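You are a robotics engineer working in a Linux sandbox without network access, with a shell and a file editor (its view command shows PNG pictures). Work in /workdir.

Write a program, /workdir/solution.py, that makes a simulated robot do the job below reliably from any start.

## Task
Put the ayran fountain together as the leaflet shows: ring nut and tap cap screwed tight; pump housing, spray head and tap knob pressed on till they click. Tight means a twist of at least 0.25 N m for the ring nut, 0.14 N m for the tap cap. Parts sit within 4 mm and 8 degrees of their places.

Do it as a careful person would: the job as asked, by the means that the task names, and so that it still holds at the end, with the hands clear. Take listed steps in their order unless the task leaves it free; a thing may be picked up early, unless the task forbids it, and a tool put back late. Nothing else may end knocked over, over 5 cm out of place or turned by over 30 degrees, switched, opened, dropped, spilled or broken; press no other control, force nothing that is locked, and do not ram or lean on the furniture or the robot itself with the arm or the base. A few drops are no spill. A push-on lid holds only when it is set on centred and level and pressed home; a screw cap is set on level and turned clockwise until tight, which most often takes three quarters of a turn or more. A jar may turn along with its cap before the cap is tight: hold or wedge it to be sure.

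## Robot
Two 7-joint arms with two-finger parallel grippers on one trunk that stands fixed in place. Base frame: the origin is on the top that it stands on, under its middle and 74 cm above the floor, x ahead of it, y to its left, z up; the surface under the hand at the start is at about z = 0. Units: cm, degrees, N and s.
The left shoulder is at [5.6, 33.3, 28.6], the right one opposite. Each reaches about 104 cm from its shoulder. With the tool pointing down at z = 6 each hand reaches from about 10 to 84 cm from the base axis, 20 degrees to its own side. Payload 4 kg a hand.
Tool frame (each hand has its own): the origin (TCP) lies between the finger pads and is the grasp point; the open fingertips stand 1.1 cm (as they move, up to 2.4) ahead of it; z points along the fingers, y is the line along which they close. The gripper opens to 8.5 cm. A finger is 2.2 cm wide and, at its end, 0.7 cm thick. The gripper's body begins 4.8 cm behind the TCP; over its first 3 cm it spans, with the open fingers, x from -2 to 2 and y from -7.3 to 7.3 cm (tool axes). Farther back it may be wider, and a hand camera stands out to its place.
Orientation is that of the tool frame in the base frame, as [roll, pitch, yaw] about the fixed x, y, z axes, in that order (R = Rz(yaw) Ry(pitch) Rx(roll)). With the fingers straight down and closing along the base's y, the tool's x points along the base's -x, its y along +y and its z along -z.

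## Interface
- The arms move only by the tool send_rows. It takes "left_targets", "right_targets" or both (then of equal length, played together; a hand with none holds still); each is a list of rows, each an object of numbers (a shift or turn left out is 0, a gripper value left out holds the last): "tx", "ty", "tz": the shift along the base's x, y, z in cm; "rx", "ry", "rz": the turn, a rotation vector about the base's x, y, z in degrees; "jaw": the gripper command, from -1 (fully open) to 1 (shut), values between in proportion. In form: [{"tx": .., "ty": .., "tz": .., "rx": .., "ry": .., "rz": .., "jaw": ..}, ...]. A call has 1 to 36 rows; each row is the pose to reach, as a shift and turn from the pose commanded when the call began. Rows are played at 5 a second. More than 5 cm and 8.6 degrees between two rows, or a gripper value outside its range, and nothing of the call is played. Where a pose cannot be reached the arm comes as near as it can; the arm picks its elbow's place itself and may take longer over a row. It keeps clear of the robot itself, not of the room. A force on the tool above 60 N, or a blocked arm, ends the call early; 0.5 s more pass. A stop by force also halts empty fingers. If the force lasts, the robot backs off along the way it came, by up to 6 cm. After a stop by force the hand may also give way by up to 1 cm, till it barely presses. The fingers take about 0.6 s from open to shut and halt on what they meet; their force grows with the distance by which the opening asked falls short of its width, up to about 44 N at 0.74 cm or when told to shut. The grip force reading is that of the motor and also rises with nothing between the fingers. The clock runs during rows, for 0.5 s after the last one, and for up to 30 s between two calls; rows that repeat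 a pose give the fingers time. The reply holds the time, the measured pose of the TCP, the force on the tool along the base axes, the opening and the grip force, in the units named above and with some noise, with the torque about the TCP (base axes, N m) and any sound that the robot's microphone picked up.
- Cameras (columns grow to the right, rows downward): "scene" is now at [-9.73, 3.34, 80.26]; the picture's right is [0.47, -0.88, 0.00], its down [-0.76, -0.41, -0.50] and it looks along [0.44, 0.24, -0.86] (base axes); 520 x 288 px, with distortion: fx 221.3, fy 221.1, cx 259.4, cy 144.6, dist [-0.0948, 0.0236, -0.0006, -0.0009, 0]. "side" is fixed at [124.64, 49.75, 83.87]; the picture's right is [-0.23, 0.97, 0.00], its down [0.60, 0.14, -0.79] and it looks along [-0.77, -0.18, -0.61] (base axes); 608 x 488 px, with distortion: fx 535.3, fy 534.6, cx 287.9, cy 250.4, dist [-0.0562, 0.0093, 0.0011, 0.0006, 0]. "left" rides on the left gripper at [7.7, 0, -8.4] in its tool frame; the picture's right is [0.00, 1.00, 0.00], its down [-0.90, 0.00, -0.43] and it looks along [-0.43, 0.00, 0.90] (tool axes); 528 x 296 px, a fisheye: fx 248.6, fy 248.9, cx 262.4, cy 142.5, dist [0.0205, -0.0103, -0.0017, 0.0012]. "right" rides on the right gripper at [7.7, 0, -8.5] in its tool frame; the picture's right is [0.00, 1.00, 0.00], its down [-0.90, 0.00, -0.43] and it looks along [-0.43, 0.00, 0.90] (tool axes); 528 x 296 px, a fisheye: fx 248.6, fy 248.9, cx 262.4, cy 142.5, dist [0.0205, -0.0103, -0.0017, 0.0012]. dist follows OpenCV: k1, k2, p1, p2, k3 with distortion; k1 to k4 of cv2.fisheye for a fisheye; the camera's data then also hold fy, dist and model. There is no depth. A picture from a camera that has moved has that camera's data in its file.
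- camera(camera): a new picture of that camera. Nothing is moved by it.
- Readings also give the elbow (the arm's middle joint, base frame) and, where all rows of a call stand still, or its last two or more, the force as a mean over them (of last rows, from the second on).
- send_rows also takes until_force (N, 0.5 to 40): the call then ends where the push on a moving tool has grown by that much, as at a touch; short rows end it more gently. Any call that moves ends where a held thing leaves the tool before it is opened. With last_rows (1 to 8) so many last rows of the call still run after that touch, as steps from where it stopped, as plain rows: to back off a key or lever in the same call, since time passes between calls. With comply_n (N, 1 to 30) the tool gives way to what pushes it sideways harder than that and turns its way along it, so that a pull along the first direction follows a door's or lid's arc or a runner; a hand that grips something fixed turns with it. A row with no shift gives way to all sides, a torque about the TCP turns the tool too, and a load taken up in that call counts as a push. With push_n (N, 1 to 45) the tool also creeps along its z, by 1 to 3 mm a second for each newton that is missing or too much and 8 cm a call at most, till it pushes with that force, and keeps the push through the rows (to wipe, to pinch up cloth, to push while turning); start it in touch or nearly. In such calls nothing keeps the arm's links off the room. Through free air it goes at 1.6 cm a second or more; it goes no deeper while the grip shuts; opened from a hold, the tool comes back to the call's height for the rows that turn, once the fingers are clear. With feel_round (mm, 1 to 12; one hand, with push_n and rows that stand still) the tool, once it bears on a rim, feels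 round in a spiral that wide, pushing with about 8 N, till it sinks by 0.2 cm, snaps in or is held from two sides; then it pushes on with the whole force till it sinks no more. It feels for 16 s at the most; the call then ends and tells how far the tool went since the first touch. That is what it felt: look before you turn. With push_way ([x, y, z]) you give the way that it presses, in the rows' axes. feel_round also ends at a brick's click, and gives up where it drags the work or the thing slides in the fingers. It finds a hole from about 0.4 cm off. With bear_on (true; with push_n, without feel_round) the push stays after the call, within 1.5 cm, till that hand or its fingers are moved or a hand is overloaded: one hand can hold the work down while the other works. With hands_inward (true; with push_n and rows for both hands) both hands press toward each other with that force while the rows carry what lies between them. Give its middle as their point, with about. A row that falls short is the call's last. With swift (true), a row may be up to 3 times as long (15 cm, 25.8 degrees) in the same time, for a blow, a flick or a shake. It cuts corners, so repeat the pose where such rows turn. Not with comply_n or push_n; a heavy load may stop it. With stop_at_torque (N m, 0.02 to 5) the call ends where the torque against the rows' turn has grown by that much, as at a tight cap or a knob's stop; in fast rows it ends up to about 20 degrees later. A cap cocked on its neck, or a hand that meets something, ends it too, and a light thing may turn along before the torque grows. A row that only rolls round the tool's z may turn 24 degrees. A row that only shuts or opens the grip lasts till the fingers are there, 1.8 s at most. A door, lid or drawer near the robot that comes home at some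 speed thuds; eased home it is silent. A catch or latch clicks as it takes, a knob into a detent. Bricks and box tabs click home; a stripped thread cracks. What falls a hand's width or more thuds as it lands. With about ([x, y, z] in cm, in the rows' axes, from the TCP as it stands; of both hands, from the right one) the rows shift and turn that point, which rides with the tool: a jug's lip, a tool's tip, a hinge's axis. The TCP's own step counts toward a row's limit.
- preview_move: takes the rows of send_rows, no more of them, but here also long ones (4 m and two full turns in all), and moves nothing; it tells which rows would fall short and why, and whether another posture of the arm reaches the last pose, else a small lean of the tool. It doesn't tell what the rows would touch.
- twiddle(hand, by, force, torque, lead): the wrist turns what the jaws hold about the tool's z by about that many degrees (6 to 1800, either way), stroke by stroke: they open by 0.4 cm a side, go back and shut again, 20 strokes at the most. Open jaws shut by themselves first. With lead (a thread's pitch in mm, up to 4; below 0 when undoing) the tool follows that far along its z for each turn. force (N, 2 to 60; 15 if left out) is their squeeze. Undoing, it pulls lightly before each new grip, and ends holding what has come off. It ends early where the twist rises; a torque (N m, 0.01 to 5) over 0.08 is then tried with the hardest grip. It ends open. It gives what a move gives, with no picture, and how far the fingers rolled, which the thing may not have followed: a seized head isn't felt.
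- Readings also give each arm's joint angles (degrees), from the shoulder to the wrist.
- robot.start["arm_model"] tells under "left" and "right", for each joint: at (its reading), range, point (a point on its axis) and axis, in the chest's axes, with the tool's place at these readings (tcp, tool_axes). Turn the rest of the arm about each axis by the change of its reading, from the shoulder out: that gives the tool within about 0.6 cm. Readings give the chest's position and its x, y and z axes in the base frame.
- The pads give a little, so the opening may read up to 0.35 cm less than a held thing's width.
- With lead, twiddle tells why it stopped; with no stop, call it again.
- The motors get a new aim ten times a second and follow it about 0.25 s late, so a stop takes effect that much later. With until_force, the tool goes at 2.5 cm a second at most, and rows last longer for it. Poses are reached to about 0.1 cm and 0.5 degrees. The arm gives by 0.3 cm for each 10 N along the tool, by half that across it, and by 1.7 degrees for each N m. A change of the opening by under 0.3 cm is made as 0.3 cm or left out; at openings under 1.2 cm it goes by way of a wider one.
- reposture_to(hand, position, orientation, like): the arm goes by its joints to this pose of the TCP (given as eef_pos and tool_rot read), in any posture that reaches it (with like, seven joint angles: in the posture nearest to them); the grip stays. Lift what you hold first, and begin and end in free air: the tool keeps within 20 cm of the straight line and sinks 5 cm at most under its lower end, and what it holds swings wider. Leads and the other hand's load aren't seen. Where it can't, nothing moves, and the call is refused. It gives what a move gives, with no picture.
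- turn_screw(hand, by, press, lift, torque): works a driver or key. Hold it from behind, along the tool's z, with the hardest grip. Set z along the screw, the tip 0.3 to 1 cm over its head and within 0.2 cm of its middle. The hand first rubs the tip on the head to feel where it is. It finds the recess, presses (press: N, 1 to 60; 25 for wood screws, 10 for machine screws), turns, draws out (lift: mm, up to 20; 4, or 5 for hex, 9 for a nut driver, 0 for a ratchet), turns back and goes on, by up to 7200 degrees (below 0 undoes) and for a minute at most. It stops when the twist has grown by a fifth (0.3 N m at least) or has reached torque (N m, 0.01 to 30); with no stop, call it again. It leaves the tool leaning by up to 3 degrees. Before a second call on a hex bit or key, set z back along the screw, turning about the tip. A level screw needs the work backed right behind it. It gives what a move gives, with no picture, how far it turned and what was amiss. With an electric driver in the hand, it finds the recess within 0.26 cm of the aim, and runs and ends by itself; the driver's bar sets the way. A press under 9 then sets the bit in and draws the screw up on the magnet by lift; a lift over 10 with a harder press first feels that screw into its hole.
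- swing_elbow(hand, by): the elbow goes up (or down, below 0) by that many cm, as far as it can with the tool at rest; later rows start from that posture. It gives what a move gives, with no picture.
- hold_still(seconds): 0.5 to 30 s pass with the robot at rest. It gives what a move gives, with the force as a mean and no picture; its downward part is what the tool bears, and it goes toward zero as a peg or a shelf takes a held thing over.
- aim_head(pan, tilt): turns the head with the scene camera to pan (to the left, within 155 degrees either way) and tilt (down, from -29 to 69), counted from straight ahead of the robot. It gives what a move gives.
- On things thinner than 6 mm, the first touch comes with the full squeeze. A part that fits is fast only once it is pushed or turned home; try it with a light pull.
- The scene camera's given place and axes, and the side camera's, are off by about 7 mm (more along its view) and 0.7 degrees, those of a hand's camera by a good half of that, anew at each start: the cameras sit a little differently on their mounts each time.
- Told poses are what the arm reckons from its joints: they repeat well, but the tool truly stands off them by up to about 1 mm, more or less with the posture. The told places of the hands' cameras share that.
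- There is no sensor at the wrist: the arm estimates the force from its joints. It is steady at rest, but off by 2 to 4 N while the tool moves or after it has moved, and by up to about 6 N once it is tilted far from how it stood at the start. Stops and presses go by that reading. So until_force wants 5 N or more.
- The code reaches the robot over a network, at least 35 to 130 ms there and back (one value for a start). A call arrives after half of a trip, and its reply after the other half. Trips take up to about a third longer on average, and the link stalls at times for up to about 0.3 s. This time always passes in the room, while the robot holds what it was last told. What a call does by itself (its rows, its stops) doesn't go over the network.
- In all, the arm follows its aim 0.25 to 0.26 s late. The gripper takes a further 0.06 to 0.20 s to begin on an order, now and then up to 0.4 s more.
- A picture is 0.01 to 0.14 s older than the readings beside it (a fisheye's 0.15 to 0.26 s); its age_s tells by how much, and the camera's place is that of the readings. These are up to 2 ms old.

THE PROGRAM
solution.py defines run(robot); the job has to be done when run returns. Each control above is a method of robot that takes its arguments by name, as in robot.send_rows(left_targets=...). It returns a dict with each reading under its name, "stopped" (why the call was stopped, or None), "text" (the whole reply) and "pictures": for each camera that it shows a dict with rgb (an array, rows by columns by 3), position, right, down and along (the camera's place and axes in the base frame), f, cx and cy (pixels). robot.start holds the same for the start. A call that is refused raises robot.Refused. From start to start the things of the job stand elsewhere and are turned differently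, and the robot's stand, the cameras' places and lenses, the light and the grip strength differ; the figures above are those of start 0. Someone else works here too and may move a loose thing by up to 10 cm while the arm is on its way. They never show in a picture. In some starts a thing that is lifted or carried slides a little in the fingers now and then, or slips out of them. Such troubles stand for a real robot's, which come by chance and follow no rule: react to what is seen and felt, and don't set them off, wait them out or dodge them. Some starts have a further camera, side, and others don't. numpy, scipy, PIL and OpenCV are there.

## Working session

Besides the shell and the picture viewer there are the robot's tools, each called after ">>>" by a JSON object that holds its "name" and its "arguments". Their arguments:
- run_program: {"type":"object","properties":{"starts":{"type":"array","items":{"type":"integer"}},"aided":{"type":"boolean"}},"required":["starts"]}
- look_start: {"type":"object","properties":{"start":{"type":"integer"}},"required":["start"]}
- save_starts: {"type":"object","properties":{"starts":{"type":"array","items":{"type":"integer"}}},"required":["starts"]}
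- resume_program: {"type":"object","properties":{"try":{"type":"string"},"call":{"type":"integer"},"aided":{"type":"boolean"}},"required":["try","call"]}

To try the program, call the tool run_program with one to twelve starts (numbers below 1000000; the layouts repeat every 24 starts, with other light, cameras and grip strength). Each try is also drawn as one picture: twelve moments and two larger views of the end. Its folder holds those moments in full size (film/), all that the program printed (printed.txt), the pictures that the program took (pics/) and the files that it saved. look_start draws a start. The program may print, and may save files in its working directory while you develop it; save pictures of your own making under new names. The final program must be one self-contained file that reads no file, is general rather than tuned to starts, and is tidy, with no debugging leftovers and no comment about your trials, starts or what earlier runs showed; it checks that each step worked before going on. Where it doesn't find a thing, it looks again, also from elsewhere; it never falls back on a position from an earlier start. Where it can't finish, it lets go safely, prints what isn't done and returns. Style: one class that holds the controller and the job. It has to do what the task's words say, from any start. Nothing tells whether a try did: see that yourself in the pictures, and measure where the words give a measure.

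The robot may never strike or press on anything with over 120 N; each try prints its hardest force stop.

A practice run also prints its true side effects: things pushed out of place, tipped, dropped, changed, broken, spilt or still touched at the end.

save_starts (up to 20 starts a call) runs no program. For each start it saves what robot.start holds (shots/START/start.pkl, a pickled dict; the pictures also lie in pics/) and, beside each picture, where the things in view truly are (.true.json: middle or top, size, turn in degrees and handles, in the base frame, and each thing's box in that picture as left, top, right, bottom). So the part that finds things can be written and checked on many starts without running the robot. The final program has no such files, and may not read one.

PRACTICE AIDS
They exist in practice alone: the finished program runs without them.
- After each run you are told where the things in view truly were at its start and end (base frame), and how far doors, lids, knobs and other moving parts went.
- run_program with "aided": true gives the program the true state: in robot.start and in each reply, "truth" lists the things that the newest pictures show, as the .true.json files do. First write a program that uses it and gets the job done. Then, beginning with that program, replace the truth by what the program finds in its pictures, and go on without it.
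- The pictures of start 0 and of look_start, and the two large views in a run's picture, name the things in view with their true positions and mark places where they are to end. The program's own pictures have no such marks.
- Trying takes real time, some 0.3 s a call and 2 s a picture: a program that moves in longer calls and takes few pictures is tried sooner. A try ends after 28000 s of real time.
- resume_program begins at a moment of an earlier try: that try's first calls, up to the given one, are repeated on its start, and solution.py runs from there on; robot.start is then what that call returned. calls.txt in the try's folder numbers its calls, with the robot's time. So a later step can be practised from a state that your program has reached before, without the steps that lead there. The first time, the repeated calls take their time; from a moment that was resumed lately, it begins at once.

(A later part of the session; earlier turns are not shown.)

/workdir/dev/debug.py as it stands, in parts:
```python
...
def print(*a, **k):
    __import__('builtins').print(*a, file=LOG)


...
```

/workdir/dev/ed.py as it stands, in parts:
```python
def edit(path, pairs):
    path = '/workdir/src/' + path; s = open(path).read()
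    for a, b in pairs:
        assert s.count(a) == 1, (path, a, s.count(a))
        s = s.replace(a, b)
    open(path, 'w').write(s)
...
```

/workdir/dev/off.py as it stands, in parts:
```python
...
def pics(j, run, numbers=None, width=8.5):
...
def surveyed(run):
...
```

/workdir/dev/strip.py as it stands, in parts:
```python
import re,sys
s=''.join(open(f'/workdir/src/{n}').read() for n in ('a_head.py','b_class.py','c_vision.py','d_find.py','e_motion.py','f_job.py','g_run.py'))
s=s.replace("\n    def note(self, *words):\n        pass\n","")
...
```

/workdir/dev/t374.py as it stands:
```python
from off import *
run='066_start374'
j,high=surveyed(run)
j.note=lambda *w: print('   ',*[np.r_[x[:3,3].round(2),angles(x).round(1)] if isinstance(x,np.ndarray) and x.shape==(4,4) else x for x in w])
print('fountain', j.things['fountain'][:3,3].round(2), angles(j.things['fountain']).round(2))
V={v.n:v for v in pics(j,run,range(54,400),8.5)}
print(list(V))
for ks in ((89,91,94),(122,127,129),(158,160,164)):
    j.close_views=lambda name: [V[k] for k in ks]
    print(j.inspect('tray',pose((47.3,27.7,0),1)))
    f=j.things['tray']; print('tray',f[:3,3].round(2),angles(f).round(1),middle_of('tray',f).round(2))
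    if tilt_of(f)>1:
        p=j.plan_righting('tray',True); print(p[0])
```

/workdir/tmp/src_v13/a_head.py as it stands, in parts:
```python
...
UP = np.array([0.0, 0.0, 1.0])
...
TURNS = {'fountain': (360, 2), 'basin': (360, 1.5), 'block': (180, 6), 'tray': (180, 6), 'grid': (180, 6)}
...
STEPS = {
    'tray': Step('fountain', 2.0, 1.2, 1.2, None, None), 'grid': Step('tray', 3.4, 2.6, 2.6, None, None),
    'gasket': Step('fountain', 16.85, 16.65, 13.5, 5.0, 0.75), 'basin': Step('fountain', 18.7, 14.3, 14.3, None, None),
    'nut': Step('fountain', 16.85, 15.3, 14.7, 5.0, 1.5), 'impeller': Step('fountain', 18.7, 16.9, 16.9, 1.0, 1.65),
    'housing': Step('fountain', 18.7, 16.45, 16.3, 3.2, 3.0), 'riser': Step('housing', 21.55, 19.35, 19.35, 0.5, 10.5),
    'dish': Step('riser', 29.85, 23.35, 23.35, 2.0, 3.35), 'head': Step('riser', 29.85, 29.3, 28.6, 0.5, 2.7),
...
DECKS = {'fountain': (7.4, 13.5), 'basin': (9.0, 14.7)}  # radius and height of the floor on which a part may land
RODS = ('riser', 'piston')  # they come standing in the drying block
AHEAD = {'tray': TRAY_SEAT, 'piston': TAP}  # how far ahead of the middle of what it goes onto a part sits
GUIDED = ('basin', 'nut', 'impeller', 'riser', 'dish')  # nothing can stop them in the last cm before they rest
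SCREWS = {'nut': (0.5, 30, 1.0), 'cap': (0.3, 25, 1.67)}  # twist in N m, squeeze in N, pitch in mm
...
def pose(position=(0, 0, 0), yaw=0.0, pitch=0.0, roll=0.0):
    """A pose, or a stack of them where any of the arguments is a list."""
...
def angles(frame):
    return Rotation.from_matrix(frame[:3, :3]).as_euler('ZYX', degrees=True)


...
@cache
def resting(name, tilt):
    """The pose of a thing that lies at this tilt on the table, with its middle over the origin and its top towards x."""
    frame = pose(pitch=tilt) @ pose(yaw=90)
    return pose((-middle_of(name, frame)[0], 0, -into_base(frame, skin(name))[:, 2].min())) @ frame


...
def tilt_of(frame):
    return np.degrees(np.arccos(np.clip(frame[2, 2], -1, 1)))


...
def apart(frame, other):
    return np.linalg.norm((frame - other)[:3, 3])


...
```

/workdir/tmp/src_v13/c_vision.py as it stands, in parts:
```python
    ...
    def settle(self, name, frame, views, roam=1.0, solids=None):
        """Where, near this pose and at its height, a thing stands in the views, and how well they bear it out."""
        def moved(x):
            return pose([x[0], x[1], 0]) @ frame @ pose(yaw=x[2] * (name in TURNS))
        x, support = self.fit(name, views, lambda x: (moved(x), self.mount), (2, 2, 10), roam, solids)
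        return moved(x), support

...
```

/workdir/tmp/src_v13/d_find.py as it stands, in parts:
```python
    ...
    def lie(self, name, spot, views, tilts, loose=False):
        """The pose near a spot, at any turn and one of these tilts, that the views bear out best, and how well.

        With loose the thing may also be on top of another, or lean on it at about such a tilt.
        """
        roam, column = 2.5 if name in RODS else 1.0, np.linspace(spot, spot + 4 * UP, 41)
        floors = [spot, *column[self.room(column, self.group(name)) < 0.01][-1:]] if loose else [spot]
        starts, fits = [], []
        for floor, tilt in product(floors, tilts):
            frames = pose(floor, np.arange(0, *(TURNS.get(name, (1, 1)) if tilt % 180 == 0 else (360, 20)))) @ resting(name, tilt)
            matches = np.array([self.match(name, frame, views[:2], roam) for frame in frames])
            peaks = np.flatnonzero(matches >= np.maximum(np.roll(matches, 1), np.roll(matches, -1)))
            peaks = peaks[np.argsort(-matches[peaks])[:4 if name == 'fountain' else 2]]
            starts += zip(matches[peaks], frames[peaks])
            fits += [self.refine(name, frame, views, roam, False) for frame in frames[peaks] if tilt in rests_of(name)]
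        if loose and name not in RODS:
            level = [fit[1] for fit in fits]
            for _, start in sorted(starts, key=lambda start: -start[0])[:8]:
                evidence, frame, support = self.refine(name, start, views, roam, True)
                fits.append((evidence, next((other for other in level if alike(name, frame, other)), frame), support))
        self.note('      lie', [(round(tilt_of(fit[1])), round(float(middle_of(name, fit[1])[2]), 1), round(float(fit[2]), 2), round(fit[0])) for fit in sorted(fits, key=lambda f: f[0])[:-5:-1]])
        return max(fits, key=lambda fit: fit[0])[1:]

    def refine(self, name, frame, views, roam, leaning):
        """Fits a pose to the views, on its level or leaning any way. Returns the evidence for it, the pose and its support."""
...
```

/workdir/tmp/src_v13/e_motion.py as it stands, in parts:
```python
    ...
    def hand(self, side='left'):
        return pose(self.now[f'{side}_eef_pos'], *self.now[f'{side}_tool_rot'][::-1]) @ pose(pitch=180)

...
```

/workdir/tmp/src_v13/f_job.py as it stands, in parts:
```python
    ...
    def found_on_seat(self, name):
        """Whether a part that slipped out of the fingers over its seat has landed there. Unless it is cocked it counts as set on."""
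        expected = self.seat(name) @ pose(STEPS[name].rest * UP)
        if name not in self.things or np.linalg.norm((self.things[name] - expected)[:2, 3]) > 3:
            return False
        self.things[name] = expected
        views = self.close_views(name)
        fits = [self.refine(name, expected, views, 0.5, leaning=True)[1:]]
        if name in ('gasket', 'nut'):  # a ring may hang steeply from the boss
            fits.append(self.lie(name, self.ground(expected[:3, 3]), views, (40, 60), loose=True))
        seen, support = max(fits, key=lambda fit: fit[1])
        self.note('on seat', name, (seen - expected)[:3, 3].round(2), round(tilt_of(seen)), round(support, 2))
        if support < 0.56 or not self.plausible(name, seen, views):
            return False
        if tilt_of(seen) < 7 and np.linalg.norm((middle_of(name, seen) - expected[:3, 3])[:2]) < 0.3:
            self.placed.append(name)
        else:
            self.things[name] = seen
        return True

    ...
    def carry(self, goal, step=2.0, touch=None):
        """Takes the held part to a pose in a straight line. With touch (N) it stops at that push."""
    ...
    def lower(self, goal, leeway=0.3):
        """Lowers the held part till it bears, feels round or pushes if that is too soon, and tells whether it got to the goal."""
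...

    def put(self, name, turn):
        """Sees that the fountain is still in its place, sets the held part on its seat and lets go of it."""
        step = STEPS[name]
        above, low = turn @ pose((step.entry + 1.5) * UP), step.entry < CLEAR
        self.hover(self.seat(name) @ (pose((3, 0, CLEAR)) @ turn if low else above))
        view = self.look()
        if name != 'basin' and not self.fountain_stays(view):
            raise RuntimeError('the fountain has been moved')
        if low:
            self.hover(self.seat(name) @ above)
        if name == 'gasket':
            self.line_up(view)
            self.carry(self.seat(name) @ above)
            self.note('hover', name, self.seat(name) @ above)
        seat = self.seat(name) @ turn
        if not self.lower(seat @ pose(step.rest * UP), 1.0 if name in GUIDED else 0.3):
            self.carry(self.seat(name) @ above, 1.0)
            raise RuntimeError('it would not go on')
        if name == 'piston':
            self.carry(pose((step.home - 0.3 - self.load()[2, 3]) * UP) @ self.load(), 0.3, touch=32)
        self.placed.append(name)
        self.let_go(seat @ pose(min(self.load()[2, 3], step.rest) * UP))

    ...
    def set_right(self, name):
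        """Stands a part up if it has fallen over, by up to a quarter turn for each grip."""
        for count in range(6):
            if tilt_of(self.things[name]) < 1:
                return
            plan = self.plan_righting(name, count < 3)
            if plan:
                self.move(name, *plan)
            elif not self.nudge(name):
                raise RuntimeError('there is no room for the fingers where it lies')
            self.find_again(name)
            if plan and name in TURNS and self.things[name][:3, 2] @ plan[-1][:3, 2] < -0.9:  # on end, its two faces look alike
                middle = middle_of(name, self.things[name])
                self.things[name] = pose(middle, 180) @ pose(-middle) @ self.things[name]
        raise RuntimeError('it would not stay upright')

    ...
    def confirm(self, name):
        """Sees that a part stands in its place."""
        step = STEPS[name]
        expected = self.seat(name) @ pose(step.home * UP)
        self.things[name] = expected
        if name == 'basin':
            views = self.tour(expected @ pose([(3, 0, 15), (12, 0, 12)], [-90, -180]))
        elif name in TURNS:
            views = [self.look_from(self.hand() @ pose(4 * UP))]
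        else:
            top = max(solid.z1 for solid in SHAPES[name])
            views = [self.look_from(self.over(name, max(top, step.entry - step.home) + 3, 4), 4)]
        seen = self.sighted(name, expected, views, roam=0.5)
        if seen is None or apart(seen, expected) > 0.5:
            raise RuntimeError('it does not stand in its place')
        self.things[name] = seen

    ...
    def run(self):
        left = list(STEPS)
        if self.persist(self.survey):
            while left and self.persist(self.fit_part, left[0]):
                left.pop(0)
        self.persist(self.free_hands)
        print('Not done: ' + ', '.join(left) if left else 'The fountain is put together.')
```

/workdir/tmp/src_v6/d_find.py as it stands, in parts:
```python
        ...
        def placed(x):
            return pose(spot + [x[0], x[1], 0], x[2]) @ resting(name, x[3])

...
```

View /workdir/tmp/m.png

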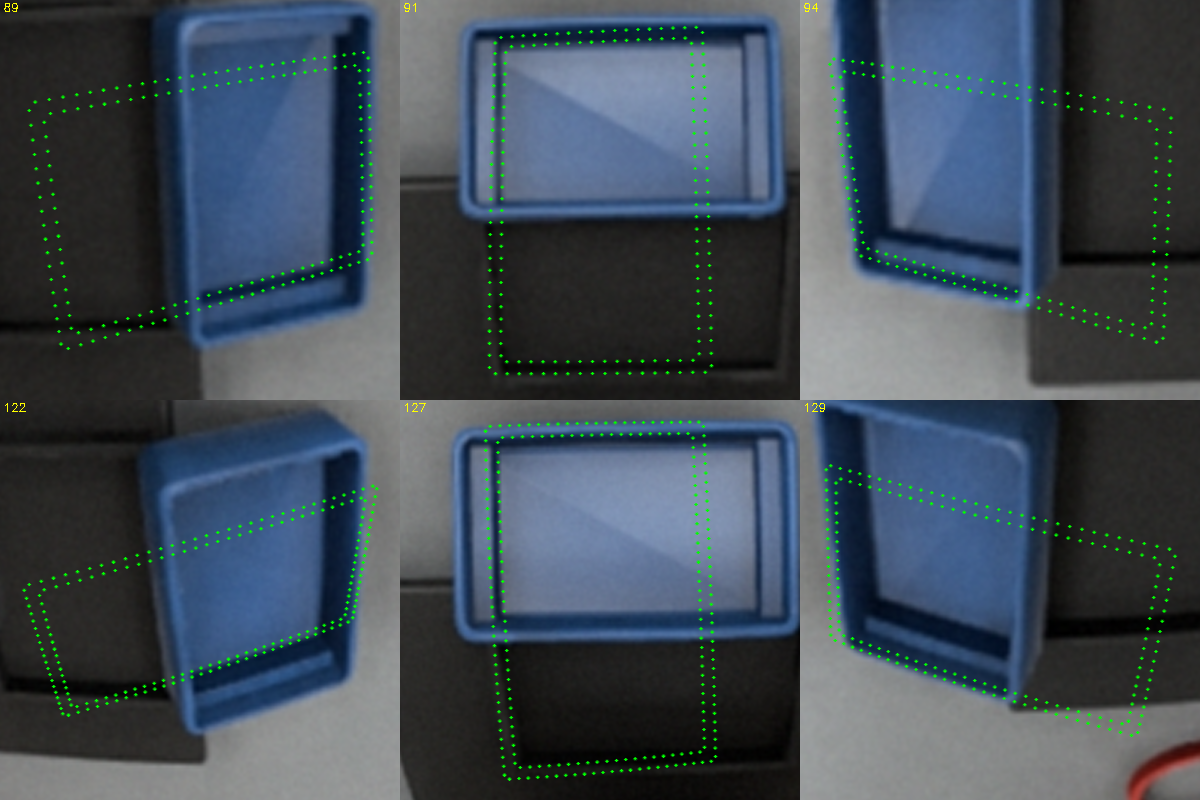

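```bash
cd /workdir; cat > dev/cocked.py <<'E'
from off import *
import sys
from multiprocessing import Pool
def one(run):
    try:
        j,high=surveyed(run)
        V=pics(j,run,range(50,130),1.8)
        seat=j.seat('tray')
        near=[v for v in V if np.linalg.norm((v.hand-seat)[:2,3])<9 and 10<v.hand[2,3]<16.5]
        out=run[4:]
        if len(near)<2: return out+' few'
        for name,v in zip(('tray','grid'),near):
            ex=j.seat(name)@pose(STEPS[name].home*UP); j.things[name]=ex
            s0,sup0=j.settle(name,ex,[v],0.5)
            e,s,sup=j.refine(name,s0,[v],0.0,True)
            rel=np.linalg.inv(ex)@s; j.things[name]=s0
            out+=f" | {name} p{v.n} lvl {sup0:.2f} {(np.linalg.inv(ex)@s0)[:2,3].round(2)} lean {sup:.2f} z {rel[2,3]:+.2f} pr {angles(rel)[1:].round(1)}"
        return out
    except Exception as e: return run+' '+repr(e)
runs=[r.split('/')[-1] for p in sys.argv[1:] for r in sorted(glob.glob(f'/workdir/runs/{p}_*'))]
with Pool(4) as P:
    for o in P.imap(one,runs): print(o,flush=True)
E
nproc; cd dev; time OMP_NUM_THREADS=1 python cocked.py 066 063 059
```

```text
2
start372 | tray p83 lvl 0.95 [0.08 0.1 ] lean 0.96 z +0.02 pr [-0.4 -0.2] | grid p108 lvl 0.92 [ 0.08 -0.01] lean 0.91 z +0.04 pr [ 0.7 -0.9]
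start373 | tray p80 lvl 0.97 [ 0.02 -0.01] lean 0.96 z -0.01 pr [-0.3  0.1] | grid p108 lvl 0.88 [0.04 0.02] lean 0.87 z +0.00 pr [ 0.3 -0.2]
start374 | tray p122 lvl 0.39 [0.28 0.72] lean 0.65 z +0.99 pr [-5.3 -8.2] | grid p127 lvl 0.59 [ 0.11 -0.5 ] lean 0.27 z -1.72 pr [-2.9 12.1]
start375 | tray p76 lvl 0.73 [-0.12 -0.21] lean 0.90 z -0.14 pr [ 3.1 -6.2] | grid p105 lvl 0.80 [0.2  0.17] lean 0.80 z -0.11 pr [0.6 0.3]
start376 | tray p80 lvl 0.96 [0.05 0.07] lean 0.96 z +0.09 pr [-0.5  0.3] | grid p105 lvl 0.85 [-0.    0.02] lean 0.86 z -0.01 pr [-1.   0.6]
start377 | tray p75 lvl 0.95 [ 0.07 -0.04] lean 0.95 z +0.07 pr [-0.2 -0.1] | grid p103 lvl 0.88 [0.04 0.02] lean 0.88 z +0.12 pr [-0.4 -0.1]
start378 | tray p83 lvl 0.96 [-0.01 -0.01] lean 0.97 z +0.04 pr [-0.6 -0.3] | grid p108 lvl 0.90 [-0.08  0.07] lean 0.88 z +0.05 pr [ 0.5 -0.4]
start379 | tray p76 lvl 0.96 [0.01 0.03] lean 0.96 z -0.01 pr [-0.1  0.2] | grid p104 lvl 0.85 [ 0.06 -0.04] lean 0.89 z +0.20 pr [ 0.2 -0.9]
start380 | tray p76 lvl 0.95 [-0.04  0.04] lean 0.95 z +0.01 pr [0.1 1. ] | grid p102 lvl 0.92 [0.07 0.01] lean 0.92 z +0.09 pr [ 1.  -0.6]
start381 | tray p80 lvl 0.96 [ 0.01 -0.1 ] lean 0.97 z +0.03 pr [ 0.  -0.4] | grid p105 lvl 0.91 [ 0.03 -0.12] lean 0.87 z +0.10 pr [-0. -1.]
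start382 | tray p78 lvl 0.96 [-0.01 -0.06] lean 0.96 z +0.07 pr [ 0.  -0.3] | grid p106 lvl 0.84 [-0.05  0.03] lean 0.85 z +0.19 pr [-0.1 -0.9]
start383 | tray p75 lvl 0.93 [0.   0.03] lean 0.93 z +0.03 pr [-0.1  0.2] | grid p100 lvl 0.95 [-0.01 -0.04] lean 0.96 z -0.00 pr [ 1. -0.]
start360 few
start361 | tray p81 lvl 0.94 [0.05 0.07] lean 0.95 z +0.04 pr [ 0.3 -0.3] | grid p107 lvl 0.94 [ 0.05 -0.01] lean 0.97 z -0.04 pr [0.1 0.7]
start362 few
start363 few
start364 | tray p78 lvl 0.97 [0.15 0.08] lean 0.97 z +0.01 pr [-0.3 -0.3] | grid p103 lvl 0.86 [-0.   -0.15] lean 0.86 z +0.01 pr [ 0.5 -0.3]
start365 | tray p76 lvl 0.94 [ 0.03 -0.  ] lean 0.94 z +0.09 pr [0.  0.6] | grid p101 lvl 0.89 [0.02 0.02] lean 0.95 z -0.05 pr [-1.2  0.9]
start366 | tray p90 lvl 0.94 [-0.03  0.04] lean 0.94 z +0.05 pr [-0.   0.1] | grid p116 lvl 0.92 [0.12 0.03] lean 0.94 z -0.03 pr [ 0.5 -1.2]
start367 | tray p82 lvl 0.96 [0.01 0.  ] lean 0.96 z +0.00 pr [ 0.7 -0.4] | grid p107 lvl 0.85 [-0.01 -0.06] lean 0.89 z +0.05 pr [ 2.6 -0.6]
start368 | tray p84 lvl 0.85 [-0.09 -0.03] lean 0.84 z +0.17 pr [-0.3 -0.4] | grid p111 lvl 0.76 [ 0.11 -0.01] lean 0.88 z +0.22 pr [ 1.  -0.3]
start369 | tray p77 lvl 0.94 [ 0.12 -0.  ] lean 0.94 z +0.05 pr [ 0.1 -0.5] | grid p103 lvl 0.88 [-0.12 -0.06] lean 0.81 z +0.18 pr [-2.2 -1.6]
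start370 | tray p76 lvl 0.68 [-0.32  0.17] lean 0.92 z -0.07 pr [2.8 6.2] | grid p104 lvl 0.90 [ 0.23 -0.44] lean 0.90 z +0.16 pr [-0.3 -0.9]
start371 | tray p79 lvl 0.93 [-0.02 -0.03] lean 0.95 z +0.17 pr [-0.4  0.2] | grid p104 lvl 0.90 [ 0.11 -0.02] lean 0.90 z +0.09 pr [-0.4  0. ]
start324 | tray p85 lvl 0.92 [0.09 0.01] lean 0.92 z -0.02 pr [0.4 0.2] | grid p112 lvl 0.86 [-0.   -0.01] lean 0.83 z +0.06 pr [ 0.2 -1. ]
start325 | tray p80 lvl 0.97 [ 0.07 -0.03] lean 0.97 z -0.04 pr [-0.4  0.4] | grid p107 lvl 0.89 [ 0.04 -0.07] lean 0.88 z +0.08 pr [ 1.1 -0.3]
start326 | tray p85 lvl 0.92 [0.03 0.08] lean 0.91 z +0.11 pr [ 0.2 -0.1] | grid p111 lvl 0.89 [0.08 0.06] lean 0.88 z +0.05 pr [ 0.6 -0.6]
start327 | tray p85 lvl 0.92 [-0.05 -0.07] lean 0.91 z +0.11 pr [0.1 0.5] | grid p112 lvl 0.84 [ 0.1  -0.14] lean 0.81 z +0.07 pr [ 1.  -0.4]
start328 few
start329 | tray p84 lvl 0.96 [ 0.09 -0.08] lean 0.97 z +0.02 pr [-0.1  0.2] | grid p111 lvl 0.92 [-0.11 -0.04] lean 0.92 z -0.03 pr [0.4 0.6]
start330 | tray p82 lvl 0.94 [-0.01 -0.12] lean 0.95 z +0.07 pr [0.1 0.5] | grid p109 lvl 0.87 [0.16 0.  ] lean 0.86 z +0.09 pr [ 0.8 -0.3]
start331 | tray p80 lvl 0.97 [ 0.07 -0.09] lean 0.96 z -0.01 pr [-0.1  0.9] | grid p107 lvl 0.84 [-0.01 -0.  ] lean 0.84 z -0.01 pr [1.7 0.3]
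start332 | tray p85 lvl 0.92 [0.09 0.06] lean 0.91 z +0.15 pr [ 0.9 -0.8] | grid p111 lvl 0.78 [ 0.15 -0.05] lean 0.77 z +0.13 pr [1.1 0.1]
start333 | tray p84 lvl 0.66 [-0.24  0.05] lean 0.81 z +0.14 pr [0.8 0.1] | grid p113 lvl 0.84 [ 0.17 -0.15] lean 0.81 z +0.31 pr [-0.1 -3.5]
start334 | tray p80 lvl 0.93 [-0.01  0.02] lean 0.94 z -0.02 pr [0.1 0.6] | grid p107 lvl 0.89 [0.06 0.15] lean 0.86 z +0.11 pr [-0.3 -0.9]
start335 | tray p85 lvl 0.93 [0.06 0.02] lean 0.94 z +0.05 pr [0.8 0.3] | grid p112 lvl 0.84 [ 0.03 -0.12] lean 0.84 z +0.17 pr [ 2.3 -1. ]
real	5m20.755s
user	10m24.299s
sys	0m5.007s
```

```bash
cd /workdir; python - <<'E'
import cv2, numpy as np, glob
L=[('063_start370',76),('063_start370',104),('059_start333',84),('059_start333',113),('066_start376',80),('066_start376',105)]
ims=[]
for r,n in L:
    im=cv2.imread(f'runs/{r}/pics/{n:03d}_left.png')[30:190,130:450]
    im=cv2.resize(im,None,fx=2.4,fy=2.4,interpolation=cv2.INTER_CUBIC); im=(255*(im/255.)**0.6).astype(np.uint8)
    cv2.putText(im,f'{r} {n}',(5,20),0,0.7,(0,255,255),2); ims.append(im)
cv2.imwrite('tmp/m.png',np.vstack([np.hstack(ims[i:i+2]) for i in range(0,6,2)]))
a=[cv2.imread(f'runs/{r}/film.png')[615:] for r in ('063_start370','059_start333')]
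cv2.imwrite('tmp/m2.png',np.vstack(a))
E
```

```text
(no output)
```

View /workdir/tmp/m.png

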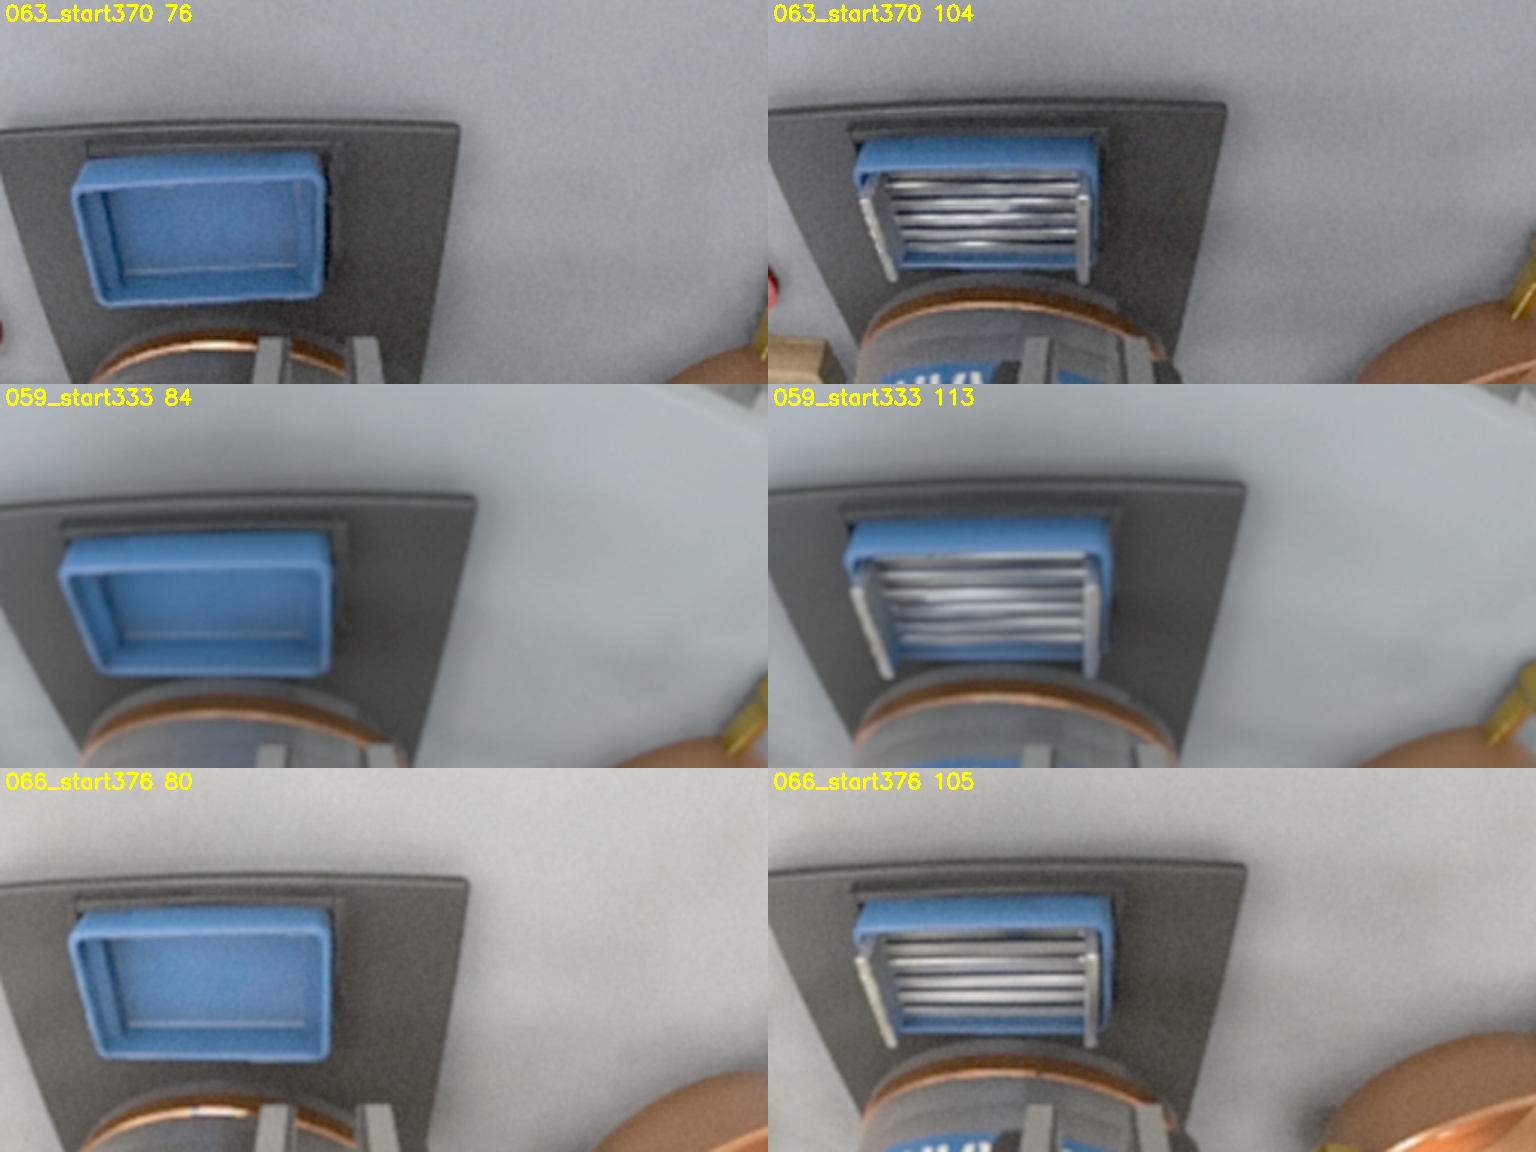

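View /workdir/tmp/m2.png

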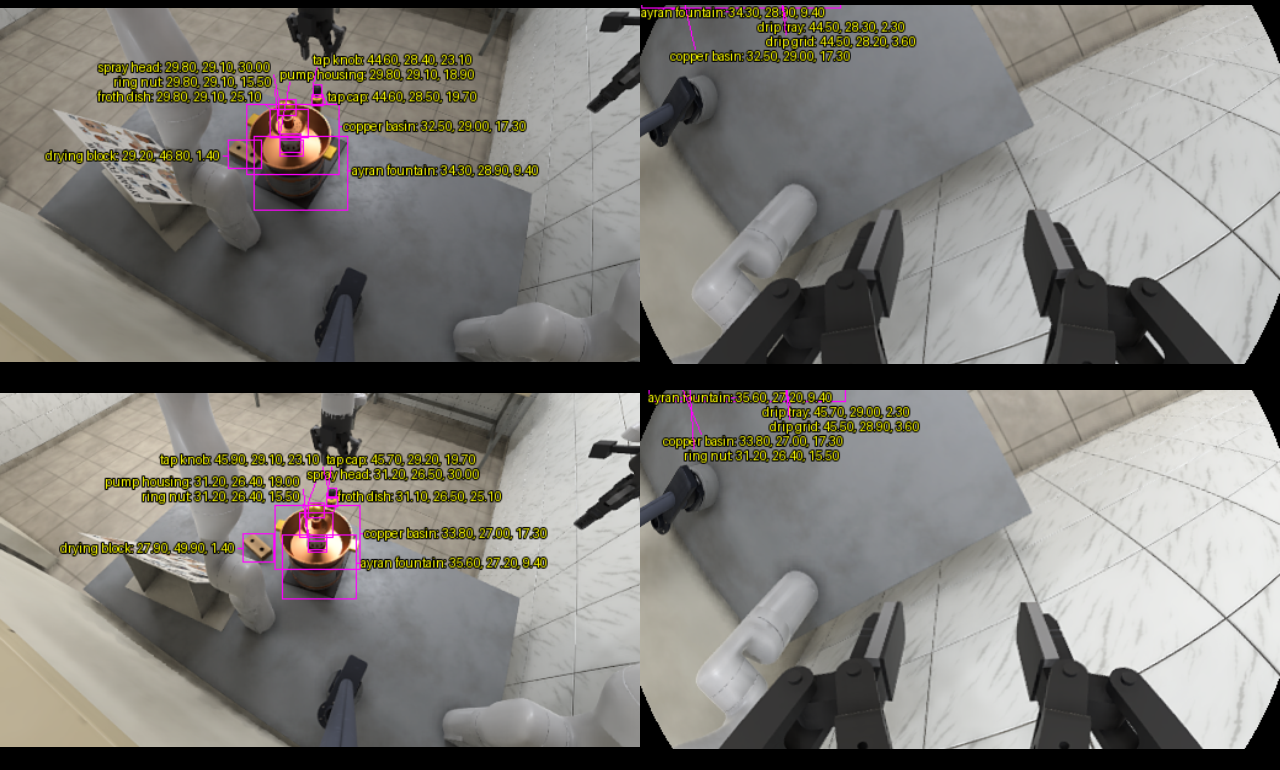

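```bash
cd /workdir; cat dev/ed.py dev/mk.sh dev/state.py src/g_run.py; ls dev; cat dev/dry.py | head -80
```

```text
def edit(path, pairs):
    path = '/workdir/src/' + path; s = open(path).read()
    for a, b in pairs:
        assert s.count(a) == 1, (path, a, s.count(a))
        s = s.replace(a, b)
    open(path, 'w').write(s)
def between(path, a, b, new):
    path = '/workdir/src/' + path; s = open(path).read(); i = s.index(a); k = s.index(b, i) if b else len(s)
    open(path, 'w').write(s[:i] + new + s[k:])
#!/bin/bash
cd /workdir
cat src/[a-f]_*.py > solution.py
if [ "$1" = final ]; then python dev/strip.py; else cat dev/debug.py >> solution.py; fi
if [ "$1" = drop ]; then cat dev/drop.py >> solution.py; echo "DROPS = '$2'.split()" >> solution.py; fi
python -m py_compile solution.py && wc -l solution.py
# state.py RUN/pNNN "parts to do": appends a saved state to the debug build, for resume_program
import sys, glob, pickle
d=pickle.load(open(glob.glob(f'/workdir/runs/{sys.argv[1]}*.pkl')[0],'rb'))
open('/workdir/solution.py','a').write(f"\nSTATE = {pickle.dumps({k:d[k] for k in ('things','mount','table','placed','held','homes')})!r}\nDO = {sys.argv[2].split()!r}\n")


def run(robot):
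    FountainJob(robot).run()
ba.py
base.py
blot.py
cam.py
cocked.py
data.py
debug.py
dif.py
dif2.py
dig.py
drop.py
dry.py
ed.py
f.sh
gk.py
gk2.py
gk3.py
gk4.py
h.py
inh2.py
inhand.py
ins.py
ins2.py
ins3.py
lie.py
lie2.py
lm.py
meas.py
mk.sh
off.py
pr.py
rights.py
rods.py
seat.py
sheet.py
shp.py
sr.py
srch.py
state.py
strip.py
t1.py
t2.py
t3.py
t374.py
t374b.py
t375.py
t4.py
t5.py
t6.py
t7.py
t8.py
tint.py
tune.py
v1.py
x1.py
x2.py
x3.py
x4.py
x5.py
xd.py
xd.sh
xg.py
xg.sh
xr.py
xr.sh
xs.sh
from off import *
import json, warnings
class Kin:
    class Refused(Exception): pass
    def __init__(s, st):
        s.H={h:pose(st[h+'_eef_pos'],*st[h+'_tool_rot'][::-1])@pose(pitch=180) for h in SIDES}; s.w={'left':8.5,'right':8.5}; s.t=0; s.n=0; s.grip=0; s.start=s.r()
    def r(s,**k):
        o={'stopped':None,'clock':s.t}
        for h,H in s.H.items():
            o[h+'_eef_pos']=H[:3,3].tolist(); o[h+'_tool_rot']=angles(H@pose(pitch=180))[::-1].tolist(); o[h+'_width']=s.w[h]; o[h+'_elbow']=[0,0,99]; o[h+'_joint angles']=joints(H,h).tolist()
        s.n+=1
        return {**o,**k}
    def send_rows(s,about=(0,0,0),**k):
        piv=s.H['right'][:3,3]+about
        for h in SIDES:
            rows=k.get(h+'_targets')
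            if not rows: continue
            assert len(rows)<=36
            H0=s.H[h]; prev=H0
            for r in rows:
                H=H0.copy(); R=Rotation.from_rotvec([r.get(a,0) for a in('rx','ry','rz')],degrees=True).as_matrix(); H[:3,:3]=R@H0[:3,:3]
                p=piv if np.any(about) else H0[:3,3]
                H[:3,3]=p+R@(H0[:3,3]-p)+[r.get(a,0) for a in('tx','ty','tz')]
                assert np.linalg.norm((H-prev)[:3,3])<5 and np.degrees(Rotation.from_matrix(H[:3,:3]@prev[:3,:3].T).magnitude())<8.6
                prev=H
                if 'jaw' in r: s.w[h]=(1-r['jaw'])*4.25 or s.grip
            s.H[h]=prev; s.t+=0.2*len(rows)+.5
        return s.r(heard='snap')
    def twiddle(s,**k): return s.r(stopped='torque asked for')
class Dry(FountainJob):
    def look(s): return None
    def fountain_stays(s,v): return True
    def line_up(s,v): pass
    def say(s,w): raise Exception(w)
    def note(s,what,*w):
        if what=='travel' and (w[-1]<1.0 or w[3]>150): print('   ',s.stage,what,*w)
        if what=='handier' and w[1]>2: print('   ',what,*w)
        if what=='plan' and (w[1].min()>dict(gasket=23,nut=4,cap=4,grid=4).get(w[0],3) or s.verbose): print('   ',what,*w)
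    def sighted(s,name,frame,views,**k):
        if not len(views): print('   no views',name)
        return frame
    def learn_table_colour(s,v): s.nv=len(v)
    def calibrate(s,v): s.nc=len(v); return 1
    def settle(s,n,f,v): return f,float(abs(angles(f)[0]-angles(s.things[n])[0])<1)
    def best_views(s,*a): return []
    def find(s,names,views):
        for n in names:
            for m in ([n,'riser','piston'] if n=='block' else [n]): s.things[m]=true_pose(s.T,m)
        return []
    def follow(s,frames,side='left',width=None,touch=None):
        st=strain(frames,side).max()
        if st>3: print('   ',s.stage,'strain',side,round(st,1),joints(frames[strain(frames,side).argmax()],side).round())
        if s.held and len(s.held.goals)==1 and os.environ.get('PATHS'):
            P=(frames@s.held.grasp)[:,:3,3]; s.paths.setdefault(s.held.name,[]).extend(P)
        return super().follow(frames,side,width,touch)
    paths={}
    def fit_part(s,name):
        s.stage=name; s.robot.grip=GRIPS[name].width; super().fit_part(name)
    def press(s,name): s.robot.grip=0; super().press(name)
for k in (map(int,sys.argv[1:]) if sys.argv[1:] else range(24)):
    T={}
    for f in glob.glob(f'/workdir/shots/{k}/pics/*.true.json'):
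        for t in json.load(open(f))['things']: T[t['name']]=t
    rb=Kin(pickle.load(open(f'/workdir/shots/{k}/start.pkl','rb'))); j=Dry(rb); j.T=T; j.stage='survey'; j.limit=3; j.verbose=len(sys.argv)==2
    print('layout',k); t=time.time(); j.run(); print('  time',round(rb.t),'calls',rb.n,'cpu',round(time.time()-t),'views',j.nv,j.nc)
    if j.paths: print('  ',' '.join(f"{n}:{len(P)}/{np.mean(np.array(P)[:,0])-j.homes[:,0].max():.0f}/{np.max(np.array(P)[:,0])-j.homes[:,0].max():.0f}/{np.max(np.array(P)[:,1])-j.homes[:,1].max():.0f}/z{np.max(np.array(P)[:,2]):.0f}" for n,P in j.paths.items())); j.paths.clear()
```

```bash
cd /workdir; cat dev/debug.py; cd dev; python - <<'E'
from ed import *
edit('a_head.py',[
("""RODS = ('riser', 'piston')  # they come standing in the drying block
""","""RODS = ('riser', 'piston')  # they come standing in the drying block
OBLONGS = ('tray', 'grid')  # they are held by one end, so the hand does not feel the other catch on a rim
"""),
('''def resting(name, tilt):
    """The pose of a thing that lies at this tilt on the table, with its middle over the origin and its top towards x."""
    frame = pose(pitch=tilt) @ pose(yaw=90)
''','''def resting(name, tilt, spin=90):
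    """The pose of a thing, spun about its own z, that lies at this tilt on the table with its middle over the origin and its top towards x."""
    frame = pose(pitch=tilt) @ pose(yaw=spin)
'''),
])
edit('d_find.py',[
("""        for floor, tilt in product(floors, tilts):
            frames = pose(floor, np.arange(0, *(TURNS.get(name, (1, 1)) if tilt % 180 == 0 else (360, 20)))) @ resting(name, tilt)
""","""        ways = [(tilt, 90) for tilt in tilts] + [(tilt, 0) for tilt in (20, 40) if loose and name in OBLONGS]
        for floor, (tilt, spin) in product(floors, ways):
            frames = pose(floor, np.arange(0, *(TURNS.get(name, (1, 1)) if tilt % 180 == 0 else (360, 20)))) @ resting(name, tilt, spin)
"""),
])
edit('f_job.py',[
("if tilt_of(seen) < 7 and np","if tilt_of(seen) < (4 if name in OBLONGS else 7) and np"),
("""        seat = self.seat(name) @ turn
        if not self.lower(""","""        seat = self.seat(name) @ turn
        if name in OBLONGS:
            self.dip_in(seat @ pose(step.entry * UP))
        if not self.lower("""),
("""    def put(self, name, turn):""",'''    def dip_in(self, mouth):
        """Brings a part that is held by one end to the mouth of its seat, with the free end lower and already inside."""
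        end = np.sign(np.linalg.inv(self.held.grasp)[1, 3])
        for shift in (0.3, 0):
            self.carry(mouth @ pose((0, end * shift, -0.1), roll=3 * end), 0.3, touch=7)

    def put(self, name, turn):'''),
("""            if tilt_of(self.things[name]) < 1:
                return
""","""            tilt, ends_level = tilt_of(self.things[name]), abs(self.things[name][2, 1]) < 0.2
            if tilt < (45 if name in OBLONGS and ends_level else 1):
                return
"""),
("""        if seen is None or apart(seen, expected) > 0.5:
            raise RuntimeError('it does not stand in its place')
""","""        cocked = name in OBLONGS and tilt_of(self.refine(name, expected, views, 0, leaning=True)[1]) > 4
        if cocked or seen is None or apart(seen, expected) > 0.5:
            if name in OBLONGS:
                self.placed.remove(name)
            raise RuntimeError('it does not stand in its place')
"""),
])
E
grep -n "name in TURNS\|TURNS" ../src/*.py; python t374.py
```

```text
import pickle, time, traceback
np.set_printoptions(suppress=True, linewidth=200)
NAMES = {'fountain': 'ayran fountain', 'tray': 'drip tray', 'grid': 'drip grid', 'gasket': 'basin gasket', 'basin': 'copper basin', 'impeller': 'impeller', 'riser': 'riser tube', 'dish': 'froth dish', 'piston': 'tap piston', 'nut': 'ring nut', 'housing': 'pump housing', 'head': 'spray head', 'cap': 'tap cap', 'knob': 'tap knob', 'block': 'drying block'}


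LOG = open('log.txt', 'w', buffering=1)


def print(*a, **k):
    __import__('builtins').print(*a, file=LOG)


class Debug(FountainJob):
    def __init__(self, robot):
        super().__init__(robot)
        self.truth, self.count, self.calls, self.stage, self.inhand = {}, 0, 0, 'survey', None
        self.learn(robot.start)

    def learn(self, r):
        t = r.get('truth')
        for x in (t['things'] if isinstance(t, dict) else t or []):
            old = self.truth.get(x['name'])
            short = [k for k, v in NAMES.items() if v == x['name']]
            if old and short and np.linalg.norm(np.subtract(old['centre'], x['centre'])) > 0.4 and short[0] != self.stage:
                print(f'[{self.calls}] MOVED', x['name'], old['centre'], x['centre'], x['tilt'])
            self.truth[x['name']] = x

    def true(self, n):
        t = self.truth.get(NAMES[n])
        if t is None: return None
        f = t['yaw'] - 90
        return np.array([*t['centre'][:2], t['foot_top_z'][0]]) - heading(f) * {'fountain': 4.5, 'basin': 2.7}.get(n, 0), t['yaw'] - 90, t['tilt']

    def err(self, n, F):
        t = self.true(n)
        if t is None: return ''
        if tilt_of(F) > 10: return f"lying {tilt_of(F):.0f}/{t[2]} off {(middle_of(n, F) - t[0])[:2].round(2)}"
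        return f"err {(F[:3, 3] - t[0]).round(2)}" + (f" yaw {(angles(F)[0] - t[1] + 90) % 180 - 90:.1f}" if n in TURNS else '') + (f' tilt {t[2]}' if t[2] else '')

    def call(self, control, **a):
        self.calls += 1
        r = getattr(self.robot, control)(**a)
        self.learn(r)
        if (r['stopped'] and 'as much as was asked' not in r['stopped']) or r.get('heard'):
            print(f'[{self.calls}] {control} stopped:', r['stopped'], '| heard', r.get('heard'))
        for l in r['text'].split('\n'):
            if 'reach' in l or 'short' in l: print(f'[{self.calls}]   >', l)
        robot, self.robot = self.robot, SimpleNamespace(**{control: lambda **k: r})
        try: return super().call(control, **a)
        finally: self.robot = robot

    def view_of(self, picture, hand, width):
        self.count += 1
        p = dict(picture); p.update(tcp=self.now['left_eef_pos'], rpy=self.now['left_tool_rot'], width=width, q=self.now['left_joint angles'],
                                    truth=dict(self.truth), mount=self.mount, things=dict(self.things), held=self.held and (self.held.name, self.held.grasp, self.held.origin), placed=list(self.placed), table=self.table, homes=self.homes)
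        pickle.dump(p, open(f'p{self.count:03d}_{self.stage}.pkl', 'wb'))
        v = super().view_of(picture, hand, width); v.number = self.count
        return v

    def fit_part(self, name):
        if name in getattr(self, 'skip', ()): return
        self.stage = name
        print(f'[{self.calls}] ==== {name} t={self.now["clock"]}')
        return super().fit_part(name)

    def say(self, words):
        self.look()
        print(f'[{self.calls}] SAY', words, '| widths', self.now['left_width'], self.now['right_width'], 'hand', self.here().round(1), 'true', self.true(self.stage) if self.stage in NAMES else '')

    def find(self, names, views):
        r = super().find(names, views)
        for n in names:
            print(f'[{self.calls}] found', n, *((self.things[n][:2, 3].round(1), self.err(n, self.things[n])) if n in self.things else ('NOT',)))
        return r

    def note(self, what, *w):
        head = f'[{self.calls}] {what}'
        if what == 'calibrated': print(head, round(w[0], 2), self.err('fountain', self.things['fountain']), self.mount[:3, 3].round(2), angles(self.mount).round(2))
        elif what == 'sighted': print(head, w[0], f'p{self.count} sup {w[2]:.2f} shift', w[3], self.err(w[0], w[1]))
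        elif what in ('gripped', 'lifted', 'hover'):
            t = self.true(w[0])
            self.look(); t = self.true(w[0])
            belief = self.held.grasp[:3, 3].round(2) if self.held else ''
            print(head, w[0], f'p{self.count} w {self.now["left_width"]} stance', self.here().round(1), 'belief', belief, *(('true', into_frame(self.hand(), t[0]).round(2), 'tilt', t[2]) if t else ()),
                  *(('to seat', (t[0] - w[1][:3, 3]).round(2), 'to axis', (t[0] - self.true('fountain')[0])[:2].round(2)) if t and what == 'hover' else ()), 'F', self.now['left_contact_force'])
        elif what == 'inspected':
            t = self.truth.get(NAMES[w[0]]); print(head, w[0], f'p{self.count} support {w[2]:.2f} tilt {tilt_of(w[1]):.0f} at', (w[1][:3, 3] if tilt_of(w[1]) < 1 else middle_of(w[0], w[1]) * [1, 1, 0]).round(2), *(('true', t['centre'], t['tilt']) if t else ()))
        elif what == 'set': print(head, w[0], round(w[1], 2), 'true', self.true(w[0]))
        else: print(head, *w)


def run(robot):
    job = Debug(robot)
    if 'STATE' in globals():
        d = pickle.loads(STATE); job.things, job.mount, job.table, job.placed = d['things'], d['mount'], d['table'], d['placed']
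        job.hindmost = min(f[0, 3] for f in job.things.values()); job.survey = lambda: None; job.homes = d['homes']; job.unsure = True
        if d['held']: job.held = SimpleNamespace(name=d['held'][0], grip=GRIPS[d['held'][0]], grasp=d['held'][1], origin=d['held'][2], goals={'left': d['held'][2] @ np.linalg.inv(d['held'][1])})
        for n in list(STEPS):
            if n not in DO: job.skip = getattr(job, 'skip', ()) + (n,)
    try: job.run()
    except Exception:
        print(traceback.format_exc()[-700:]); job.look()
    print('END', job.now['clock'], job.calls, job.placed)
    f = job.true('fountain')
    if f:
        for n in STEPS:
            t = job.true(n)
            if t: print('  final', n, into_frame(pose(f[0], f[1]), t[0]).round(2), 'tilt', t[2], *((round(t[1] - f[1], 1),) if n in TURNS else ()))
../src/a_head.py:66:TURNS = {'fountain': (360, 2), 'basin': (360, 1.5), 'block': (180, 6), 'tray': (180, 6), 'grid': (180, 6)}
../src/c_vision.py:124:            return pose([x[0], x[1], 0]) @ frame @ pose(yaw=x[2] * (name in TURNS))
../src/d_find.py:93:            frames = pose(floor, np.arange(0, *(TURNS.get(name, (1, 1)) if tilt % 180 == 0 else (360, 20)))) @ resting(name, tilt, spin)
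../src/f_job.py:132:        turns = pose(yaw=np.arange(0, 360, 180 if name in TURNS else 15))
../src/f_job.py:319:        turns = pose(yaw=(0, 180) if name in TURNS else level + np.arange(0, 360, 15))
../src/f_job.py:401:            if plan and name in TURNS and self.things[name][:3, 2] @ plan[-1][:3, 2] < -0.9:  # on end, its two faces look alike
../src/f_job.py:512:        elif name in TURNS:
fountain [26.99 26.56 -0.  ] [1.1 0.  0. ]
[55, 57, 60, 64, 75, 77, 84, 85, 89, 91, 94, 98, 102, 109, 112, 115, 116, 122, 127, 129, 146, 148, 151, 152, 158, 160, 164, 176, 178, 183, 184, 190, 192, 195, 210, 212, 217, 218, 224, 226, 229, 240, 243, 246, 247, 252, 254, 258, 269, 271, 276, 277, 283, 285, 288]
          lie [(23, 2.2, 0.76, 162), (0, 1.1, 0.62, 105), (0, 1.1, 0.64, 103), (180, 1.1, 0.75, 95)]
    inspected tray [47.13 27.41  1.23  1.   23.4  -0.3 ] 0.7586135957777457
True
tray [47.13 27.41  1.23] [ 1.  23.4 -0.3] [47.56 27.43  2.24]
    righting tray 23 cost 50 least 0 NoneTraceback (most recent call last):
  File "/workdir/dev/t374.py", line 13, in <module>
    p=j.plan_righting('tray',True); print(p[0])
                                          ~^^^
TypeError: 'NoneType' object is not subscriptable
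```

```bash
cd /workdir/dev; sed -i 's/        p=j.plan_righting(.tray.,True); print(p\[0\])/        j.set_right("tray"); j.plan("tray")/' t374.py; (python t374.py | cut -c1-200 | tail -n +3) & sed -i "s/j.refine(name,s0,\[v\],0.0,True)/j.refine(name,ex,[v],0.0,True)/" cocked.py; sed -i "s/{p}_\*'/{p}*'/" cocked.py; OMP_NUM_THREADS=1 python cocked.py 066_start375 063_start370 059_start333 063_start369 063_start367 059_start335; wait
cat > mkstate.py <<'E'
# mkstate.py RUN "parts" [python to run on j]: appends the state after the survey of a run without pickles
from off import *
j,high=surveyed(sys.argv[1])
if len(sys.argv)>3: exec(sys.argv[3])
d=dict(things=j.things,mount=j.mount,table=j.table,placed=j.placed,held=None,homes=j.homes)
open('/workdir/solution.py','a').write(f"\nSTATE = {pickle.dumps(d)!r}\nDO = {sys.argv[2].split()!r}\n")
E
sed -n 50,62p ../runs/066_start374/calls.txt
```

```text
start375 | tray p76 lvl 0.73 [-0.12 -0.21] lean 0.91 z -0.14 pr [ 3.1 -6.2] | grid p105 lvl 0.80 [0.2  0.17] lean 0.80 z -0.11 pr [0.6 0.3]
start370 | tray p76 lvl 0.68 [-0.32  0.17] lean 0.92 z -0.07 pr [2.8 6.2] | grid p104 lvl 0.90 [ 0.23 -0.44] lean 0.91 z +0.16 pr [-0.3 -0.9]
start333 | tray p84 lvl 0.66 [-0.24  0.05] lean 0.82 z +0.14 pr [0.8 0.1] | grid p113 lvl 0.84 [ 0.17 -0.15] lean 0.81 z +0.31 pr [-0.1 -3.5]
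start369 | tray p77 lvl 0.94 [ 0.12 -0.  ] lean 0.94 z +0.05 pr [ 0.1 -0.5] | grid p103 lvl 0.88 [-0.12 -0.06] lean 0.81 z +0.18 pr [-2.2 -1.6]
start367 | tray p82 lvl 0.96 [0.01 0.  ] lean 0.96 z +0.00 pr [ 0.7 -0.4] | grid p107 lvl 0.85 [-0.01 -0.06] lean 0.88 z +0.07 pr [ 2.6 -0.6]
start335 | tray p85 lvl 0.93 [0.06 0.02] lean 0.94 z +0.04 pr [0.8 0.3] | grid p112 lvl 0.84 [ 0.03 -0.12] lean 0.84 z +0.17 pr [ 2.3 -1.1]
          lie [(23, 2.2, 0.76, 162), (0, 1.1, 0.62, 105), (0, 1.1, 0.64, 103), (180, 1.1, 0.75, 95)]
    inspected tray [47.13 27.41  1.23  1.   23.4  -0.3 ] 0.7586135957777457
True
tray [47.13 27.41  1.23] [ 1.  23.4 -0.3] [47.56 27.43  2.24]
    plan tray [18.4 18.4 53.  27.5 60.3 32.   2.9  2.3 61.6 37.6] [  0. -12.   0.]
          lie [(23, 2.2, 0.78, 209), (172, 1.7, 0.73, 104), (0, 1.1, 0.51, 64), (0, 1.1, 0.51, 45)]
    inspected tray [47.18 27.65  1.23  1.   23.   -0.4 ] 0.7766813136094495
True
tray [47.18 27.65  1.23] [ 1.  23.  -0.4] [47.61 27.67  2.24]
    plan tray [18.4 18.4 52.6 30.8 60.3 32.   2.6  2.1 61.6 37.6] [  0. -12.   0.]
          lie [(23, 2.2, 0.79, 215), (171, 1.8, 0.75, 119), (0, 1.1, 0.56, 75), (0, 1.1, 0.48, 46)]
    inspected tray [47.16 27.68  1.2   1.   22.8  -0.1 ] 0.7859971642094742
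True
tray [47.16 27.68  1.2 ] [ 1.  22.8 -0.1] [47.58 27.69  2.21]
    plan tray [18.4 18.4 52.4 30.4 60.3 32.   2.4  1.9 61.6 37.6] [  0. -12.   0.]
50 96.2 s send_rows
51 97.3 s send_rows
52 97.4 s camera
53 99.2 s send_rows
54 100.9 s send_rows
55 102.5 s send_rows
56 104.8 s send_rows
57 106.3 s send_rows
58 108.9 s send_rows
59 111.1 s send_rows
60 111.2 s camera
61 114.7 s send_rows
62 114.8 s camera
```

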